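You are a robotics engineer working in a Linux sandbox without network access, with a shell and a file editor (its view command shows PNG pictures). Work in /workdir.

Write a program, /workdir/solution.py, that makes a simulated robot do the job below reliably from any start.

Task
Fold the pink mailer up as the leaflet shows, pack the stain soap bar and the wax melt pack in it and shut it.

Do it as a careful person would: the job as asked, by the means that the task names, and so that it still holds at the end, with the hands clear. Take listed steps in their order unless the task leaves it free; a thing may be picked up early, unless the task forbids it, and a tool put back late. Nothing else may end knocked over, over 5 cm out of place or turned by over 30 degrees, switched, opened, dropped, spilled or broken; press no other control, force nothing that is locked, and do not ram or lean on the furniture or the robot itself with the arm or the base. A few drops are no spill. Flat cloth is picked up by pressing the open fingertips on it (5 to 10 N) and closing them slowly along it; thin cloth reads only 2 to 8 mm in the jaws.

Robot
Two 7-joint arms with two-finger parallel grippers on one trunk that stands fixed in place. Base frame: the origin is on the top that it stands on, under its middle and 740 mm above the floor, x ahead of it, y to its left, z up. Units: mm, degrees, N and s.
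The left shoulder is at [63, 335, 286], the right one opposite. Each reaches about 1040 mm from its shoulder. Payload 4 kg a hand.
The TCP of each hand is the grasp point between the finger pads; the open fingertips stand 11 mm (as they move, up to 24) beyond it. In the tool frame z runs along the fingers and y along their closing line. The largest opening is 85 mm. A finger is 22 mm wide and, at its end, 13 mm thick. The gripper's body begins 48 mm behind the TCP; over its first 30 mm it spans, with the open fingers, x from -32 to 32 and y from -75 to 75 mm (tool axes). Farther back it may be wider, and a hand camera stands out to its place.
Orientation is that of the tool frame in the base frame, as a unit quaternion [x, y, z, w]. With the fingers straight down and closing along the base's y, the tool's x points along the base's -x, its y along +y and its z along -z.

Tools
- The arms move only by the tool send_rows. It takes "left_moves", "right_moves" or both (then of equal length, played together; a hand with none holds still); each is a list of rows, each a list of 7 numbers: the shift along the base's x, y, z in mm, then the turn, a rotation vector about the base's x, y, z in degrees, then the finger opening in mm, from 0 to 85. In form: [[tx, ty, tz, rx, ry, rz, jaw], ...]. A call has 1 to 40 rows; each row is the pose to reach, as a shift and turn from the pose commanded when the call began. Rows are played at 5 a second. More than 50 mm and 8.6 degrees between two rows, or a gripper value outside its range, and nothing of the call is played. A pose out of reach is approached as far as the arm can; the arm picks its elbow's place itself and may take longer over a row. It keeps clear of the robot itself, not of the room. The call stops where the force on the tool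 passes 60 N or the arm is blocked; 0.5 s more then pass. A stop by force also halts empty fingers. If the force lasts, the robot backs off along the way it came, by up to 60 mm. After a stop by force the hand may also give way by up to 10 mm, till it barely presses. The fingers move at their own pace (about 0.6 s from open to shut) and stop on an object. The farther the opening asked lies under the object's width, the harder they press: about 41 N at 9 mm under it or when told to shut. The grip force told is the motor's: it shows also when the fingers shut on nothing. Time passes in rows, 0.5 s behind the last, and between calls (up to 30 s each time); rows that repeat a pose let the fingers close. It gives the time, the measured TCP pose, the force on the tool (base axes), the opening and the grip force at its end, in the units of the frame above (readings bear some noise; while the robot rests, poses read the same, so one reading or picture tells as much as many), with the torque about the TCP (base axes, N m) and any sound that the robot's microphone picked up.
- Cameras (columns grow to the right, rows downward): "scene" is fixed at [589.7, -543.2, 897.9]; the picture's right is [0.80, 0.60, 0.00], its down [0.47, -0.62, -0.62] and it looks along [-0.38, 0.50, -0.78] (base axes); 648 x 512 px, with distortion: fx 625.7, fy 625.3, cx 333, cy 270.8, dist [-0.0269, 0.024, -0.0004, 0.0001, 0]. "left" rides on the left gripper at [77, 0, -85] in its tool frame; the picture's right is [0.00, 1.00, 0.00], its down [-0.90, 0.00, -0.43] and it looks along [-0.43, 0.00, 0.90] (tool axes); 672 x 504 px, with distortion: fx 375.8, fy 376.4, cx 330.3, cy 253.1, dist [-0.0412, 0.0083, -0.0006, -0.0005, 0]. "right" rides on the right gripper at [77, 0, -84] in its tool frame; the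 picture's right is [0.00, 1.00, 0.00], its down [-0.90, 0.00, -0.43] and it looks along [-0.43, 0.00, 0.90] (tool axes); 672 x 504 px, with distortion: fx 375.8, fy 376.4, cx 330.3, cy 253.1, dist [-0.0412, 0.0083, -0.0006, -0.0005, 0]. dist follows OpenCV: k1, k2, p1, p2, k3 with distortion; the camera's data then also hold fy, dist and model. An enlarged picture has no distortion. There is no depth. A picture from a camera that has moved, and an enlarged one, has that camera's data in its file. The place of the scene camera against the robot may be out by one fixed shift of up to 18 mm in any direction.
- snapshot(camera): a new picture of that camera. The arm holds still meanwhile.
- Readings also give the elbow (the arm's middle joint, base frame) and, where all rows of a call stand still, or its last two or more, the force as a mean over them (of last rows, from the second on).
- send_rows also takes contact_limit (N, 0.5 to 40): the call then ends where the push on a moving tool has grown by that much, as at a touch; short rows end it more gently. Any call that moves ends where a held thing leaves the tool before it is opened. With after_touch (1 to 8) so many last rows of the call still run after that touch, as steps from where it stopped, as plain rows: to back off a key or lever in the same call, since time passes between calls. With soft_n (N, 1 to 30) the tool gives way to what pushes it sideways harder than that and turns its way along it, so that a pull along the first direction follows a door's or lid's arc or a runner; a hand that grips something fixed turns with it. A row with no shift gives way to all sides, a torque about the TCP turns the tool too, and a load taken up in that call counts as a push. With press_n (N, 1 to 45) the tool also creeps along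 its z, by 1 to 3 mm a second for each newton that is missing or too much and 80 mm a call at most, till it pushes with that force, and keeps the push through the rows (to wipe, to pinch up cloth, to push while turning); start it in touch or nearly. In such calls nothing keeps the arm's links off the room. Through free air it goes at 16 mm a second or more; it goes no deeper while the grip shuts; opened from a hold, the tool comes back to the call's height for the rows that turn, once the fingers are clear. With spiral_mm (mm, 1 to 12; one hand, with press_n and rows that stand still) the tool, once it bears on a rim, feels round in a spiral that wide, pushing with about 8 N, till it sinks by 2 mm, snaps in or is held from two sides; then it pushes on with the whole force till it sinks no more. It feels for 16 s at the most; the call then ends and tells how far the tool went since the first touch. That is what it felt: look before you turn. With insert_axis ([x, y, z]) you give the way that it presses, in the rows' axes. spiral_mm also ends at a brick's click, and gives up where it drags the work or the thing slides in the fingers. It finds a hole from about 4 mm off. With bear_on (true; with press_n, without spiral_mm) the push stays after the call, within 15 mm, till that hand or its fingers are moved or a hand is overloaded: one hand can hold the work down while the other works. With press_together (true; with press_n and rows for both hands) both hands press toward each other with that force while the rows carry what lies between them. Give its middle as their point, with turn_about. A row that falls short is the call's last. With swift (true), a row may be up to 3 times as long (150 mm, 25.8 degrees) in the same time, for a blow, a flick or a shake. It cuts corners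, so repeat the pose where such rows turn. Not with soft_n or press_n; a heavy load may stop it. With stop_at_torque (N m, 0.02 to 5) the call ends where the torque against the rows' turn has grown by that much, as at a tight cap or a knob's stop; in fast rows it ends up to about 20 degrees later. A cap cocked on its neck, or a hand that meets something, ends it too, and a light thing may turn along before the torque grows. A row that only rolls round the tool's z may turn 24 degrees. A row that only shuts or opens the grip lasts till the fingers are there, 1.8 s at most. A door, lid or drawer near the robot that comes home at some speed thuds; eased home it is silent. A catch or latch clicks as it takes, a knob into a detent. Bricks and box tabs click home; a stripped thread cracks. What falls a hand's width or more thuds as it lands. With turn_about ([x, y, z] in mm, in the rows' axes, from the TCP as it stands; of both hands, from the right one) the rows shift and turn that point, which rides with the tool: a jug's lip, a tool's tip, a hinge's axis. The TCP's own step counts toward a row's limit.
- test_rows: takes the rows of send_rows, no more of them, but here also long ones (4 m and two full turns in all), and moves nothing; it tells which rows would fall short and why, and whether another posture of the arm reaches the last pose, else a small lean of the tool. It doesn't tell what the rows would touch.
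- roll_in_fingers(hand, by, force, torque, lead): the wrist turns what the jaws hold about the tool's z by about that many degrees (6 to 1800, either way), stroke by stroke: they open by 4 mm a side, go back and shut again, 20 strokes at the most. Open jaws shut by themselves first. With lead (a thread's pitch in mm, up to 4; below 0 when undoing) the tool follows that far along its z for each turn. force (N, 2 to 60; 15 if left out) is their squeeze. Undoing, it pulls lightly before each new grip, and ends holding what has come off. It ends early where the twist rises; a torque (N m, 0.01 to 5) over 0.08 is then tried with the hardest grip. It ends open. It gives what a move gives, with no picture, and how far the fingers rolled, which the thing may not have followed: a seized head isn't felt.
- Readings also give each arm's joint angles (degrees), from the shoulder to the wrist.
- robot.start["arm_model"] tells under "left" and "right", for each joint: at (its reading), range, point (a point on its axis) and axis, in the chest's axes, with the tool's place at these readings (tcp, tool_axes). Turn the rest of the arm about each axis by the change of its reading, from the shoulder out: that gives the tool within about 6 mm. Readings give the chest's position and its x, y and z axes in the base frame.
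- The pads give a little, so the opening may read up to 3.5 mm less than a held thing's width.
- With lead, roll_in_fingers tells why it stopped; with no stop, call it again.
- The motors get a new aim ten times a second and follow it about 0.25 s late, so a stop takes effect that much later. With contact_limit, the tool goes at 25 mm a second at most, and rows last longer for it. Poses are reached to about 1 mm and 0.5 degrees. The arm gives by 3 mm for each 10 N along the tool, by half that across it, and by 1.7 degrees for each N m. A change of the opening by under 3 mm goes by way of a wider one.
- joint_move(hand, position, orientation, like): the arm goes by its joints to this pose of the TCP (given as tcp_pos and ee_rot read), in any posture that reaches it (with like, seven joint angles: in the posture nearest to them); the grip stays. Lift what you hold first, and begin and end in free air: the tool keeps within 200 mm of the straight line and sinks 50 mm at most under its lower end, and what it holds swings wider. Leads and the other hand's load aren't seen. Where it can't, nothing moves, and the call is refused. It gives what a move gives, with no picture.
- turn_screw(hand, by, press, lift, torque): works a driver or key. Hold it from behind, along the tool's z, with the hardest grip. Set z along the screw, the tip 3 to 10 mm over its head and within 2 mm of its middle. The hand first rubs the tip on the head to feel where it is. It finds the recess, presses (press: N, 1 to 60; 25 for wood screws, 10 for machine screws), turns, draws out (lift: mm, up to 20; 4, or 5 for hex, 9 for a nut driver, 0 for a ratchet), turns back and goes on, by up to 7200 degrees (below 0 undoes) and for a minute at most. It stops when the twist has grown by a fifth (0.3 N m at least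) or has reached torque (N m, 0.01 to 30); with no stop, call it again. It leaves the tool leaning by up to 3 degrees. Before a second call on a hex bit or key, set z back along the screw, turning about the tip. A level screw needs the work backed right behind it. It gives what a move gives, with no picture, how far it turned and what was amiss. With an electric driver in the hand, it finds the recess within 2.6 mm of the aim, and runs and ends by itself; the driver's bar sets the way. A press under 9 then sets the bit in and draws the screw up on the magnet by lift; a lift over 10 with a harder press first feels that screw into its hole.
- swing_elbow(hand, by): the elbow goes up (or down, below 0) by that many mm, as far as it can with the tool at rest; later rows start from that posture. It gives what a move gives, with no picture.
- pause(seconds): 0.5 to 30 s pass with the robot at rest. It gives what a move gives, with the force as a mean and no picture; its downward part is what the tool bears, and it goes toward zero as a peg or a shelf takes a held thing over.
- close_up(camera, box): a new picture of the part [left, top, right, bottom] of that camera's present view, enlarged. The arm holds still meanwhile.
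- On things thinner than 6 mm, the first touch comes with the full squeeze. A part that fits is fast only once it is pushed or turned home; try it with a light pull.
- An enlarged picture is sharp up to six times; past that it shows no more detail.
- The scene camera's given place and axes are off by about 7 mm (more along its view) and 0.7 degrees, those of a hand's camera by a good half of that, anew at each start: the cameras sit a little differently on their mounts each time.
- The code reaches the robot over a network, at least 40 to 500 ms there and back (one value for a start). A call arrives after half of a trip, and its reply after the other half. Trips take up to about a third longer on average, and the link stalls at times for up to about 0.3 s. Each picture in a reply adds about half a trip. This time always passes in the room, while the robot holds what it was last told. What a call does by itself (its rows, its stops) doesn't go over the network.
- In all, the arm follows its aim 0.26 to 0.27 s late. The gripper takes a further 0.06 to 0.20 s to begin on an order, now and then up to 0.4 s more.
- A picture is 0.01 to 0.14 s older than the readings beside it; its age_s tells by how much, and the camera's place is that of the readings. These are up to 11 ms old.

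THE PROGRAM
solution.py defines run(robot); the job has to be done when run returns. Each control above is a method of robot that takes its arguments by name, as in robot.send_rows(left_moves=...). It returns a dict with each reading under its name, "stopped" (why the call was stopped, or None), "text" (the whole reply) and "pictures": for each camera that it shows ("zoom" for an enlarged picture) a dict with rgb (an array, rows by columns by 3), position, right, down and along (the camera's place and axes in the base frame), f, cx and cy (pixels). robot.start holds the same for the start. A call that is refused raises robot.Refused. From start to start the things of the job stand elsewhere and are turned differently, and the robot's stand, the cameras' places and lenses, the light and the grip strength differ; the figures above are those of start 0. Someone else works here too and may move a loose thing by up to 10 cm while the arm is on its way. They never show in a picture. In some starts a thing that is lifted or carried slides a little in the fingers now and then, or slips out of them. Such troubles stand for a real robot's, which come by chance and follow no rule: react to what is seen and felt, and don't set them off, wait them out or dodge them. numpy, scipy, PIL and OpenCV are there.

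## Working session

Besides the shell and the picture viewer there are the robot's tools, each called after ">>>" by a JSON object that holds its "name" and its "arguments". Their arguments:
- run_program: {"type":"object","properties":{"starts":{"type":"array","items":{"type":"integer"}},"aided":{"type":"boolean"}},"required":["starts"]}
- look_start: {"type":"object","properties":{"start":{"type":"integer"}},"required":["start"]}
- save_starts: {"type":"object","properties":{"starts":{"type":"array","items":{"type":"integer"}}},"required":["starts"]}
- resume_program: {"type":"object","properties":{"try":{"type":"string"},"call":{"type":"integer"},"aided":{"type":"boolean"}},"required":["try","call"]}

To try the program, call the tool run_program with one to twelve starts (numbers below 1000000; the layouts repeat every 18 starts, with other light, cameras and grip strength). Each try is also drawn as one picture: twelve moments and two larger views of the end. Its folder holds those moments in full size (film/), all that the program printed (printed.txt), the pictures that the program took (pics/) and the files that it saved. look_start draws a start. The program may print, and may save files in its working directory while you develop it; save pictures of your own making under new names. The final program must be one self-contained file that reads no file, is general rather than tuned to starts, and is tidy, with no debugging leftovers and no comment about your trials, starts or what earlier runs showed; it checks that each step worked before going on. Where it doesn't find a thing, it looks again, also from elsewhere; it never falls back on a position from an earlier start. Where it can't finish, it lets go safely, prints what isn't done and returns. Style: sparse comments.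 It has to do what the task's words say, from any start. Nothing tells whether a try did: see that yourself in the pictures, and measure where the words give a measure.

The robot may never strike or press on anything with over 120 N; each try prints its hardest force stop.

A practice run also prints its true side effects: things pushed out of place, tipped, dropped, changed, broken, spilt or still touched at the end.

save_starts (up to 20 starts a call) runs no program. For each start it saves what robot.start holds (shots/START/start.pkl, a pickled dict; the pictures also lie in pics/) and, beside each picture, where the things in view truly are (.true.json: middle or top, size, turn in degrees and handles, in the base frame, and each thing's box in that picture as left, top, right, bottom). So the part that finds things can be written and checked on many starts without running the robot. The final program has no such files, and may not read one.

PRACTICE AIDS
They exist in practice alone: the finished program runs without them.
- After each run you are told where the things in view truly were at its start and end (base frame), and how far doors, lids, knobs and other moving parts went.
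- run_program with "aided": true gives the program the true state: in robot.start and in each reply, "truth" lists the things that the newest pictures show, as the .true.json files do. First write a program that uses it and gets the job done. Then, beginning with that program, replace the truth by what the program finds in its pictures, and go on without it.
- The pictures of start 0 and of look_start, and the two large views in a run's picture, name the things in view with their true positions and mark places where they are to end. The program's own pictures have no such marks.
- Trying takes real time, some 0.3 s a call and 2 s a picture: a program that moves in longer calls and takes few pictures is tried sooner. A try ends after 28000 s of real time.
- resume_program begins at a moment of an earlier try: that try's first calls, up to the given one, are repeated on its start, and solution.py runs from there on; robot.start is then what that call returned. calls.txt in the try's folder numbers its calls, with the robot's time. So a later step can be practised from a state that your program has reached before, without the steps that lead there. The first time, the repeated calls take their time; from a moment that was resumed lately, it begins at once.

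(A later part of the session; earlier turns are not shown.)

```bash
cd /workdir && cat src/w_dbg.py src/x_aided.py && cat dev/fake.py && cat lg.sh
```

```text
import pickle
from PIL import Image


def project(pic, P):
    d = np.asarray(P, float) - pic["position"]
    z = d @ pic["along"]; x = d @ pic["right"] / z; y = d @ pic["down"] / z
    k = pic.get("dist")
    if k is not None:
        r2 = x * x + y * y; g = 1 + k[0] * r2 + k[1] * r2 * r2 + k[4] * r2 ** 3
        x, y = x * g + 2 * k[2] * x * y + k[3] * (r2 + 2 * x * x), y * g + k[2] * (r2 + 2 * y * y) + 2 * k[3] * x * y
    return np.stack([pic["f"] * x + pic["cx"], pic.get("fy", pic["f"]) * y + pic["cy"]], -1)


SHORT = {"front wall": "F", "back wall": "B", "left front ear": "lfe", "right front ear": "rfe", "left back ear": "lbe", "right back ear": "rbe",
         "left outer wall": "lo", "right outer wall": "ro", "left wall top": "lt", "right wall top": "rt", "left inner wall": "li", "right inner wall": "ri",
         "left lid wing": "lw", "right lid wing": "rw", "lid": "L", "tuck flap": "T"}


class Dbg(Arms):
    def __init__(s, robot):
        s.log = open("log.txt", "w"); s.calls = 0; s.truth = robot.start.get("truth"); s.scene = robot.start["pictures"].get("scene") if "pictures" in robot.start else None
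        s.last = {}; s.F = None
        super().__init__(robot)
    def say(s, *a):
        print(*a, file=s.log); s.log.flush()
    def call(s, name, **kw):
        r = super().call(name, **kw)
        if name != "test_rows": s.calls += 1
        if "truth" in r: s.truth = r["truth"]
        s.reply = r
        for l in r.get('text','').split('\n'):
            if re.search('heard', l): s.say('   SOUND', s.calls, l)
        return r
    def go(s, paths, **kw):
        t = super().go(paths, **kw); r = s.state
        F = s.frame() if s.truth else Frame(0, 0, 0)
        for h, p in paths.items():
            pos, R, _ = s.pose(h); tp = F.local(pos + R[:, 2] * tip_depth(s.pose(h)[2]))
            s.say(f"#{s.calls} t{r['clock']:.0f} {h[0]} tip{tp.round().astype(int).tolist()} e{((pos - p[-1][0]) @ F.axes).round(1).tolist()} F{(s.force(h) @ F.axes).round(1).tolist()} w{r[h+'_grip_width']} q{[round(a) for a in r[h+'_joint angles']]}".replace(", ", ","), s.changes())
        extra = [l[:170] for l in r["text"].split("\n") if not l.startswith(("left_", "right_", "clock", "chest", "stops so far", "heard")) and "joints allow" not in l and l.strip()]
        if extra: s.say("   ", extra)
        return t
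    def angles(s):
        return {SHORT.get(t["name"][12:], t["name"][12:]): t["now"] for t in s.truth or [] if "now" in t}
    def changes(s):
        a = s.angles(); c = {k: v for k, v in a.items() if abs(v - s.last.get(k, 0)) > 1.5}; s.last.update(c)
        return " ".join(f"{k}={v:.0f}" for k, v in c.items())
    def thing(s, name):
        return next((t for t in s.truth if t["name"] == name), None)
    def frame(s):
        t = {x["name"].replace("pink mailer ", ""): x for x in s.truth}
        if "pink mailer" not in t: return s.F or Frame(0, 0, 0)
        known = {"front wall": (0, -59), "back wall": (0, 59), "left outer wall": (-98, 0), "right outer wall": (98, 0)}
        c, yaw = np.array([*t["pink mailer"]["centre"][:2], 0.0]), t["pink mailer"]["yaw"]
        ax = [bearing(t[n]["axis"]) + d for n, d in (("back wall", 0), ("front wall", 180), ("left outer wall", -90), ("right outer wall", 90)) if n in t]
        if ax: yaw = yaw + 0.5 * np.mean(wrap(np.array(ax) - yaw))
        cs = [c] + [np.array([*t[n]["pivot"][:2], 0]) - rotz(yaw) @ np.array([*k, 0]) for n, k in known.items() if n in t]
        s.F = Frame(*np.mean(cs, 0)[:2], yaw)
        return s.F
    def snap(s, cam, name=None, box=None):
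        r = s.call("snapshot", camera=cam) if box is None else s.call("close_up", camera=cam, box=[int(b) for b in box])
        pic = r["pictures"][cam if box is None else "zoom"]
        if cam == "scene" and box is None: s.scene = pic
        if name:
            pickle.dump({"pic": pic, "truth": r.get("truth"), "r": {k: v for k, v in s.state.items() if k != "pictures"}}, open(name + ".pkl", "wb"))
            Image.fromarray(pic["rgb"]).save(name + ".png")
        return pic
    def show(s, name=None, cam="scene", half=280):
        if cam == "scene" and name:
            if s.scene is None or not s.thing("pink mailer"): s.snap("scene")
            c = s.frame().origin
            q = project(s.scene, c + [0, 0, 80]); k = s.scene["f"] / np.linalg.norm(s.scene["position"] - c) * half
            s.snap("scene", name, [max(0, q[0] - k), max(0, q[1] - k * .79), min(647, q[0] + k), min(511, q[1] + k * .79)])
        elif name: s.snap(cam, name)
        return s.status(name)
    def st(s):
        if s.truth: s.snap('scene'); return s.status()
    def status(s, name=""):
        F = s.frame()
        s.say("  ==", name, f"#{s.calls}", " ".join(f"{k}={v:.0f}" for k, v in sorted(s.angles().items()) if abs(v) > 2.5), F.origin[:2].round(1).tolist(), round(F.yaw, 1), "tilt", (s.thing("pink mailer") or {}).get("tilt"))
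        return F
class Mailer:
    frame = None
    folds = {}


def leeway(hand, pose):
    w = wrist(hand, pose); d = np.linalg.norm(w); q5, q6, q7 = posture(hand, pose)[4:]
    c, r = hand_balls(pose)
    posts = min((np.hypot(*(c[:, :2] - p).T) - r - k).min() for p, k in (((0, 0), 25), (SHOULDER[hand][:2], 50)))
    line = SHOULDER[hand][:2] + np.linspace(0, 1, 12)[:, None] * w[:2]
    return min(d - NEAREST, FARTHEST - d, 2 * (172 - abs(q7)), 3 * (116 - abs(q6)), posts, np.hypot(*line.T).min() - 85)


def gap(a, b):
    (c1, r1), (c2, r2) = hand_balls(a), hand_balls(b)
    return (np.linalg.norm(c1[:, None] - c2, axis=-1) - r1[:, None] - r2).min()


class Job:
    def __init__(self, robot):
        self.arms, self.mailer = Dbg(robot), Mailer()
        self.left, self.right = self.hands = [Hand(name, self.arms, self.mailer) for name in HANDS]
        self.left.other, self.right.other = self.right, self.left

    def look(self, name, hand=None, at=LOOKOUT, height=100):
        if hand: hand.travel(at, height); self.untwist(hand) and hand.travel(at, height)
        g = self.arms
        pics = {c: g.snap(c) for c in (["left", "right", "scene"] if DATA else ["scene"])}
        pickle.dump({"pics": pics, "truth": g.truth, "poses": {h: g.pose(h) for h in HANDS}, "q": {h: g.state[h + "_joint angles"] for h in HANDS}, "elbow": {h: g.state[h + "_elbow"] for h in HANDS}}, open(f"look_{g.calls:03d}_{name}.pkl", "wb"))
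        self.mailer.frame = g.status(name)
        self.mailer.folds = {**self.mailer.folds, **g.angles()}

    def untwist(self, hand):
        n = self.arms.calls; q = self.arms.state[hand.name + "_joint angles"]; self.arms.untwist(hand.name)
        if self.arms.calls > n: self.arms.say("UNTWIST", hand.name, q, self.arms.state[hand.name + "_joint angles"]); return True

    def carry(self, hand, goal):
        F, grip = self.mailer.frame, hand.aim
        dyaw = wrap(goal.yaw - F.yaw)
        n = int(np.ceil(max(abs(dyaw) / 5, np.linalg.norm(goal.origin - F.origin) / 15, 1)))
        path = [Frame(*(F.origin + (goal.origin - F.origin) * t)[:2], F.yaw + dyaw * t).place(grip, hand.side) for t in np.linspace(0, 1, n + 1)[1:]]
        self.arms.go({hand.name: path}, step=40)
        self.mailer.frame = goal

    def front(self):
        self.look("start")
        F, plans = self.mailer.frame, []
        for hand, u, heading, hu, hh, lean in product(self.hands, (30, 60), (-90,), (0, 30, 60), (0, 45, 90), ((10, 8), (18, 5), (10, 14))):
            hold, at = tip(hu, 25, 3, hh, lean), front_edge(u, heading)
            poses = [hand.world(at(*p)) for p in ((70, 0), (-16, 26))]
            score = min(leeway(hand.other.name, hand.other.world(hold)), gap(poses[1], hand.other.world(hold)), *[leeway(hand.name, p) for p in poses])
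            plans.append((min(score, 20) - (u + hu) / 10 - lean[1] / 2, score, hand, hold, at, (u, hu, hh, lean)))
        _, score, hand, hold, at, info = max(plans, key=lambda p: p[0])
        self.arms.say("plan", hand.name, score, info)
        self.arms.travel({h.name: h.world(tip(200, 0, 200, -90)) if leeway(h.name, h.world(tip(200, 0, 200, -90))) > 0 else tip(330, 250 * h.side, 200, 0) for h in self.hands}, 300)
        for h in self.hands: self.untwist(h)
        self.look("flat")
        hand.other.bear(hold, 35, 150)
        bend_up(hand, at, 62, 16, 150)
        hand.other.lift(60)
        self.look("front")
        hand = self.left if F.origin[1] < 130 else self.right
        self.arms.travel({hand.other.name: tip(330, 260 * hand.other.side, 150, 0, (0, 8 * hand.other.side))}, 150)
        pinch_wall(hand, front_pinch(180), 100)
        self.look("pinched")
        self.lead = hand

    def back(self):
        hand = self.lead
        self.carry(hand, Frame(370, 52 * hand.side, 90))
        self.look("p1")
        tilt_floor(hand)
        self.carry(hand, WORK)
        self.look("work", hand.other)
        hand.other.bear(STRIP_HOLD, 38, 120)
        hand.grip(85)
        hand.move(raised(hand.aim, 70))
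        self.look("released", hand)
        overbend_back(hand, self.mailer.folds.get("B", 58))
        overbend_front(hand)
        self.look("overbent", hand)

    def ears(self):
        hand = self.lead
        fold_ears(hand)
        hand.bear(STRIP_HOLD, 38)
        hand.other.lift()
        self.look("ears1", hand.other)
        fold_ears(hand.other)
        self.look("ears2", hand.other)

    def side1(self):
        hand = self.lead
        hand.other.bear(FLOOR_HOLD, 35)
        hand.lift()
        self.look("held1", hand)
        crease_side(hand)
        hand.other.lift(15)
        self.look("creased1")
        clamp_walls(hand.other)
        self.look("clamped")
        roll_side(hand)
        self.look("rolled1")
        seat_side(hand)
        hand.other.lift(50)
        self.look("seated1", hand.other)

    def side2(self):
        hand = self.lead.other
        flatten_ears(hand)
        hand.other.lift(30)
        hand.other.lean_on(tip(40, 5, 6, -90, (2, -22)), 85)
        self.look("held2", hand)
        crease_side(hand)
        hand.other.lift(30)
        hand.other.lean_on(wall_top(0), 85)
        self.look("creased2")
        roll_side(hand)
        self.look("rolled2")
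        seat_side(hand)
        for h in self.hands: h.lift(60)
        self.arms.travel({h.name: h.world(LOOKOUT) for h in self.hands}, 100)
        self.look("tray")

    def pack(self):
        g = self.arms
        for name in ("stain soap bar", "wax melt pack"):
            t = g.thing(name); plans = []
            for hand, way, lean in product(self.hands, (0, 180), range(10, 36, 5)):
                pose = Frame(*t["centre"][:2], t["yaw"] + way).place(tip(0, 0, 9, 0, (lean, 0), 50))
                plans.append((min(leeway(hand.name, opened(pose, 78)), 30) - abs(lean - 20) / 3 + 30 * (hand.side * t["centre"][1] > 0), hand, pose, lean))
            score, hand, pose, lean = max(plans, key=lambda p: p[0]); g.say("grasp", name, hand.name, score, lean)
            lean = min(lean, 25)
            beside = tip(250, -30, 100, -90, (0, -lean), 50)
            hand.travel(opened(beside, 78), 110)
            g.travel({hand.name: opened(raised(pose, 40), 78)}, 90)
            self.look("over")
            g.go({hand.name: [opened(pose, 78)]}, step=15)
            hand.grip(0)
            hand.move(raised(hand.aim, 40), carrying=True)
            hand.travel(opened(beside, 0), 70, carrying=True)
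            u = 30 * (1 if name[0] == "s" else -1) * hand.side
            at = lambda z: opened(tip(u, 2, z, -90, (0, -lean), 50), 0)
            hand.move(at(105), at(30), carrying=True)
            hand.move(at(14), step=6)
            hand.grip(58)
            hand.move(raised(hand.aim, 100), beside)
            self.look("packed", hand)
            t = g.thing(name)
            if t: g.say(name, self.mailer.frame.local(t["centre"]).round(), t["yaw"], t["tilt"])

    def lid(self):
        hold = tip(95, -35, 70, -90, (8, -30))
        self.right.lean_on(hold)
        self.look("wing1")
        fold_wing(self.left)
        self.left.move(tip(190, -40, 200, -90, (6, -10)))
        self.right.lift(50)
        self.look("wing1done")
        self.left.lean_on(hold)
        self.right.move(tip(200, -40, 180, -90, (6, -10)))
        self.look("wing2")
        fold_wing(self.right)
        fold_flap(self.right)
        self.left.lift(50)
        self.left.move(tip(190, -50, 120, -90, (8, -20)))
        self.look("flap")

    def shut(self):
        tuck_wings(self.hands)
        self.look("wingsin")
        tuck_flap(self.right)
        self.arms.travel({h.name: h.world(tip(200, -20, 160, -90, (10, -10))) for h in self.hands}, 160)
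        self.arms.call("pause", seconds=5)
        self.look("shut")


WORK = Frame(295, 0, 90)
DATA = True
STAGES = "front back ears side1 side2 pack lid shut"


def run(robot):
    job = Job(robot); job.lead = job.left
    try:
        for stage in STAGES.split():
            job.arms.say("######", stage, job.arms.calls)
            if job.mailer.frame is None and stage != "front": job.look("resume")
            getattr(job, stage)()
    except Failed as e:
        job.arms.say("FAILED", e); print("FAILED", stage, e); job.look("failed")
    except Exception:
        import traceback; job.arms.say(traceback.format_exc()); print("CRASH", traceback.format_exc()[-200:])
"""Dry run: a robot that follows its rows exactly. usage: fake.py START"""
import sys, os, pickle, json, glob, copy
os.makedirs('/tmp/fake', exist_ok=True); os.chdir('/tmp/fake')
for f in glob.glob('*.pkl'): os.remove(f)
exec(open('/workdir/solution.py').read())
class Fake:
    class Refused(Exception): pass
    def __init__(s, n):
        s.start = pickle.load(open(f'/workdir/shots/{n}/start.pkl', 'rb')); T = {}
        for f in glob.glob(f'/workdir/shots/{n}/pics/*.true.json'):
            d = json.load(open(f))
            for t in (d if isinstance(d, list) else d.get('things', d)):
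                if 'now' not in t: T[t['name']] = t
        s.T = T; s.start['truth'] = list(T.values()) + [{'name': 'pink mailer back  x', 'now': 0}]; s.s = dict(s.start); s.n = 0; s.worst = []
    def reply(s):
        s.s['stopped'] = None; s.s['text'] = ''; return copy.copy(s.s)
    def send_rows(s, **kw):
        s.n += 1; P = {}
        for h in HANDS:
            rows = kw.get(h + '_moves')
            p, R = np.array(s.s[h + '_tcp_pos']), Rotation.from_quat(s.s[h + '_ee_rot']).as_matrix()
            if not rows: P[h] = [(p, R, s.s[h + '_grip_width'])] * 40; continue
            assert len(rows) <= 40
            a = np.array([[0] * 7] + rows); assert (np.linalg.norm(np.diff(a[:, :3], axis=0), axis=1) <= 50).all(); assert 0 <= a[:, 6].min() and a[:, 6].max() <= 85
            P[h] = [(p + r[:3], turn(r[3:6]) @ R, r[6]) for r in a[1:]]
            p, R, j = P[h][-1]
            s.s[h + '_tcp_pos'], s.s[h + '_ee_rot'], s.s[h + '_grip_width'] = p, Rotation.from_matrix(R).as_quat(), max(j, 3)
            s.s[h + '_joint angles'] = posture(h, P[h][-1]); s.s[h + '_wrist_force'] = [10, 10, 0]
            m = min(leeway(h, q) for q in P[h])
            if m < 0: q = min(P[h], key=lambda q: leeway(h, q)); print('call', s.n, h, 'leeway', round(m), 'd', round(np.linalg.norm(wrist(h, q))), np.round(posture(h, q)[4:]), sys._getframe(4).f_code.co_name, sys._getframe(5).f_code.co_name)
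        m = min(gap(a, b) for a, b in zip(P['left'], P['right']))
        if m < 5: print('call', s.n, 'gap', round(m), sys._getframe(4).f_code.co_name, sys._getframe(5).f_code.co_name)
        s.s['clock'] += 0.5 + 0.2 * max(len(kw.get(h + '_moves') or []) for h in HANDS)
        return s.reply()
    def snapshot(s, camera): return s.reply()
    def joint_move(s, **k): return s.reply()
    def pause(s, seconds): return s.reply()
_carry = Job.carry
def carry(self, hand, goal):
    _carry(self, hand, goal); t = R.T['pink mailer']; t['centre'] = [*goal.origin]; t['yaw'] = goal.yaw
Job.carry = carry
Dbg.angles = lambda s: {'B': 66}
R = Fake(int(sys.argv[1])); run(R); print('calls', R.n, 'clock', round(R.s['clock']))
#!/bin/bash
# lg.sh RUNGLOB [from-pattern] [n]
cd /workdir; D=$(ls -d runs/$1* | tail -1); echo $D
sed -n "/${2:-.}/,\$p" $D/log.txt | head -${3:-60} | sed -e "${Q:-s/ q\[[^]]*\]//}" -e 's/\.[0-9]\([],]\)/\1/g' -e 's/-0\([],]\)/0\1/g' -e 's/ e\[0,0,0\]//' -e 's/ F\[0,0,0\]//' -e 's/ tip/ /' | cut -c1-${W:-150}
```

```bash
cd /workdir && ./lg.sh 065_start9 '###### back' 130
```

```text
runs/065_start9
###### back 28
#29 t59 l [31,-59,11] e[0,1,1] F[0,0,2] w2.7 
  == p1 #32 F=90 [370, 52] 90.0 tilt 1
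#33 t66 r [-57,97,14] e[-2,2,0] w0.0 
#34 t67 r [-56,96,6] e[-1,0,8] F[-4,2,21] w0.0 
#35 t68 r [-56,96,6] e[-1,0,8] F[-5,3,21] w0.0 
#36 t71 l [21,23,130] e[0,-1,7] F[2,0,16] w2.7 F=-0 B=91
#37 t73 r [-79,-9,34] e[1,1,-8] w0.0 
#38 t78 r [-198,-184,150] F[1,0,0] w0.0 
#39 t84 l [31,-59,10] F[0,0,3] w2.7 F=91 B=54
#40 t86 l [31,-59,12] e[0,0,2] F[1,0,5] w2.7 F=90
#41 t88 r [-191,-25,120] e[-1,0,0] w0.0 
  == work #44 B=55 F=90 [295, 0] 90.0 tilt 0
#45 t90 r [-184,-1,15] e[-1,0,0] w0.0 
#46 t92 r [-183,-1,3] e[-1,0,9] F[-1,1,28] w0.0 
#47 t93 r [-183,-1,3] e[-1,0,9] F[-2,2,37] w0.0 
#48 t95 l [32,-59,24] e[0,0,1] F[0,-1,0] w85.1 F=48
#49 t96 l [30,-60,94] e[-1,0,0] w85.1 F=43
#50 t100 l [189,-26,121] w0.0 
  == released #53  [295, 0] 90.0 tilt 0
#54 t105 l [66,214,212] F[1,0,1] w0.0 
#55 t109 l [21,-17,112] e[1,-1,2] F[2,-2,4] w0.0 T=-107 B=134
#56 t111 l [20,13,45] e[0,1,0] F[0,3,0] w13.0 B=136 T=-93
#57 t112 l [16,23,32] e[-2,0,7] F[0,1,17] w0.0 B=142 L=2 lbe=-10 rbe=-10
#58 t116 l [38,105,260] w0.0 lbe=-1 T=-56 B=75 rbe=-1
#59 t120 l [-20,-126,19] e[-1,0,0] w0.0 
#60 t124 l [-21,-28,34] e[0,-8,14] F[5,-10,24] w0.0 F=143 lfe=-10 rfe=-10
#61 t126 l [-20,-81,90] e[0,1,0] F[0,0,-1] w0.0 F=74 lfe=-0 rfe=-0
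#62 t128 l [190,-17,118] e[0,1,-1] w0.0 
  == overbent #65  [298, 0] 89.2 tilt 0
###### ears 65
#66 t133 l [200,-20,90] w0.0 
#67 t135 l [149,88,16] e[1,1,0] w0.0 rbe=1
#68 t139 l [76,21,13] w0.0 rbe=133 B=71
#69 t140 l [66,-8,15] e[0,0,1] F[0,-1,0] w0.0 rbe=68 B=69
#70 t144 l [142,-92,12] e[0,0,-1] w0.0 
#71 t148 l [75,-22,13] F[0,0,1] w0.0 rfe=134
#72 t149 l [69,6,15] e[0,0,1] w0.0 rfe=115 F=70
#73 t151 l [150,-30,91] e[0,0,1] F[0,1,0] w0.0 rfe=69
#74 t153 l [182,0,15] w0.0 
#75 t154 l [182,-1,3] e[0,0,9] F[3,2,27] w0.0 
#76 t156 l [182,-1,3] e[0,0,9] F[3,3,37] w0.0 
#77 t157 r [-188,-2,19] e[0,0,-13] w0.0 
#78 t159 r [-190,-25,121] e[0,0,1] w0.0 
  == ears1 #81 rbe=68 rfe=69 [298, 0] 89.2 tilt 0
#82 t163 r [-200,-20,91] e[0,0,1] w0.0 
#83 t166 r [-147,87,17] e[0,1,1] w0.0 lbe=7
#84 t170 r [-76,20,15] e[0,0,1] w0.0 lbe=132
#85 t171 r [-66,-8,16] e[0,0,1] w0.0 lbe=68
#86 t174 r [-142,-91,15] F[0,1,0] w0.0 
#87 t178 r [-73,-21,15] e[2,0,2] F[0,0,1] w0.0 lfe=135 F=74
#88 t180 r [-68,7,15] e[0,0,1] F[0,1,1] w0.0 lfe=91 F=71
#89 t182 r [-150,-28,93] e[0,1,2] F[0,1,0] w0.0 lfe=69
#90 t184 r [-189,-22,120] e[1,2,0] w0.0 
  == ears2 #93 lbe=68 lfe=69 rbe=68 rfe=68 [299, 0] 89.2 tilt 0
###### side1 93
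#94 t186 r [-45,0,15] e[0,2,0] w0.0 
#95 t188 r [-44,-2,4] e[0,0,9] F[-2,2,21] w0.0 
#96 t189 r [-44,-2,4] e[0,0,9] F[-6,3,33] w0.0 
#97 t190 l [186,-1,19] e[0,1,-13] F[0,0,1] w0.0 
#98 t192 l [191,-25,120] w0.0 
  == held1 #101 B=68 F=71 lbe=68 lfe=69 rfe=68 [299, 0] 89.2 tilt 0
#102 t196 l [248,1,14] F[1,0,0] w0.0 
#103 t199 l [240,0,0] e[8,0,3] F[19,-2,10] w0.0 
#104 t201 l [215,0,51] e[3,0,3] F[10,0,10] w0.0 ri=48 rt=6
#105 t202 l [246,0,2] w0.0 ri=20 rt=-0
#106 t206 l [173,-1,26] e[0,-1,0] F[2,-1,1] w0.0 ri=98 rt=12
#107 t208 l [225,-1,90] w0.0 ri=48 rt=1
#108 t212 l [180,1,13] e[-1,0,0] w70.4 
#109 t214 l [168,0,7] e[0,0,1] F[3,0,1] w2.6 ri=84 rt=6
#110 t218 l [98,-1,76] F[2,-1,3] w2.6 ri=3 rt=-3 ro=90 rfe=90 rbe=90 F=66 B=66
#111 t219 l [98,0,76] F[1,0,2] w10.2 ri=15 ro=87 rfe=88 rbe=88
#112 t220 l [97,0,65] F[0,0,1] w10.2 ri=12 ro=88
#113 t226 l [98,0,65] F[2,0,0] w3.1 ri=3 ro=91 rbe=91 rfe=91
#114 t230 l [163,0,6] e[2,0,0] F[3,2,3] w4.8 ri=33 rt=57 ro=3 rbe=68 rfe=69
#115 t232 l [162,0,7] e[4,0,0] F[7,1,5] w3.5 ri=28 rt=90 ro=1
#116 t234 l [163,0,8] e[2,0,1] F[5,0,0] w3.1 ri=22 rt=66
#117 t235 r [-45,-2,6] e[0,1,-12] F[0,0,2] w0.0 ro=3
  == creased1 #120 B=66 F=66 lbe=68 lfe=69 rbe=68 rfe=68 ri=24 ro=3 rt=64 [299, -1] 89.2 tilt 0
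#121 t238 r [-107,-35,96] e[0,0,1] w0.0 
#122 t241 r [-107,-36,84] e[0,0,-1] w85.1 ri=24 rt=64
#123 t242 r [-108,1,78] e[-1,0,0] w85.1 
#124 t244 r [-107,1,65] e[0,0,1] F[0,0,5] w85.1 
#125 t252 r [-106,-1,56] e[0,0,2] F[0,0,8] w44.4 lw=-2
  == clamped #128 lbe=68 lfe=70 rbe=68 rfe=68 ri=25 ro=3 rt=63 [299, -1] 89.2 tilt 0
#129 t257 l [98,0,69] e[-1,0,0] F[2,1,1] w2.5 ri=-6 rt=7 ro=90 rbe=90 rfe=90 L=-1
#130 t258 l [98,0,70] e[-1,0,0] F[1,0,-1] w25.1 ri=9 rt=24 ro=78
#131 t261 l [213,-1,60] w55.0 lfe=71 ri=19 rt=32 ro=40 F=90 B=89
#132 t265 l [79,-1,71] F[1,0,0] w55.0 rt=42 ri=32 ro=87
#133 t269 l [84,0,13] F[0,0,1] w33.4 ri=72 ro=89 rt=84
#134 t272 l [95,-1,13] e[-1,0,1] F[0,0,2] w9.2 ri=110 rt=70 lfe=68 F=88
#135 t273 l [97,0,13] w26.0 
#136 t274 l [97,0,85] w26.0 
  == rolled1 #139 lbe=68 lfe=68 rfe=90 ri=109 ro=90 rt=70 [298, -4] 89.2 tilt 0
#140 t276 l [95,-1,82] e[0,-1,0] w0.0 
   SOUND 141 heard: click, click
#141 t279 l [94,0,70] e[-1,0,11] F[1,4,29] w0.0 rt=88 ri=92
#142 t280 r [-103,0,104] e[1,0,0] F[1,0,0] w44.7 lbe=66 lfe=66 B=87
#143 t284 r [-192,-26,119] e[-1,0,0] w0.1 
  == seated1 #146 B=87 F=88 lfe=66 rbe=90 rfe=90 ri=90 ro=90 rt=90 [298, -4] 89.2 tilt 0
###### side2 146
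#147 t286 r [-129,27,29] e[-1,2,-2] w0.1 rt=90 ri=90
#148 t290 r [-54,43,31] e[-1,0,0] F[-1,-2,0] w0.1 lbe=172
#149 t292 r [-128,24,32] F[0,0,-1] w0.1 lbe=90
#150 t296 r [-53,-40,32] w0.1 lfe=170 F=85
#151 t298 r [-129,-18,32] e[-1,0,0] w0.1 lfe=89
#152 t300 r [-170,-13,90] e[-1,-1,0] w0.1 
#153 t301 l [97,-9,86] e[-1,0,0] w0.0 
#154 t303 l [42,10,16] e[1,0,-2] w0.0 
#155 t305 l [42,10,6] e[1,0,12] F[5,3,31] w0.0 
#156 t306 r [-190,-18,120] e[-1,0,0] w0.1 
  == held2 #159 B=87 F=85 lbe=90 lfe=89 rbe=90 ri=89 ro=90 rt=90 [304, -5] 90.0 tilt 0
#160 t311 r [-250,1,13] e[-2,0,-1] w0.1 
#161 t313 r [-240,0,0] e[-7,0,3] F[-16,0,16] w0.1 
#162 t315 r [-213,0,47] e[-2,0,0] F[-3,0,2] w0.1 li=44 lt=12
#163 t317 r [-246,0,1] e[0,0,-1] w0.1 li=18 lt=0
#164 t320 r [-174,0,26] e[-1,0,0] F[-2,0,1] w0.1 li=92 lt=12
#165 t322 r [-227,-1,91] e[-1,0,0] w0.1 li=45 lt=1
#166 t326 r [-182,-1,12] F[0,0,-1] w70.5 
#167 t328 r [-168,0,6] F[1,-1,1] w2.9 li=82 lt=7
#168 t332 r [-99,0,75] e[-1,0,0] F[-1,-1,-1] w2.9 li=3 lt=-3 lo=90
#169 t333 r [-99,0,75] e[-1,0,0] F[-1,0,0] w10.6 li=14 lt=-0 lo=86
#170 t334 r [-99,0,65] F[0,-1,0] w10.6 
#171 t340 r [-99,0,64] e[-1,0,0] F[-1,0,0] w3.4 li=3 lo=89
#172 t344 r [-163,0,7] e[-2,0,0] F[-3,1,2] w4.9 li=31 lt=58 lo=4
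#173 t347 r [-162,0,7] e[-4,0,1] F[-6,-1,5] w3.7 li=28 lt=90 lo=1
#174 t348 r [-164,0,7] e[-2,0,0] F[-4,-3,0] w3.2 li=23 lt=66
#175 t350 l [43,-2,22] e[2,0,0] F[1,0,0] w0.0 li=25 lt=65
#176 t351 l [95,0,83] e[1,1,0] F[0,0,-1] w0.0 
#177 t353 l [93,-1,70] e[0,0,11] F[2,4,32] w0.0 rt=93 ri=88
```

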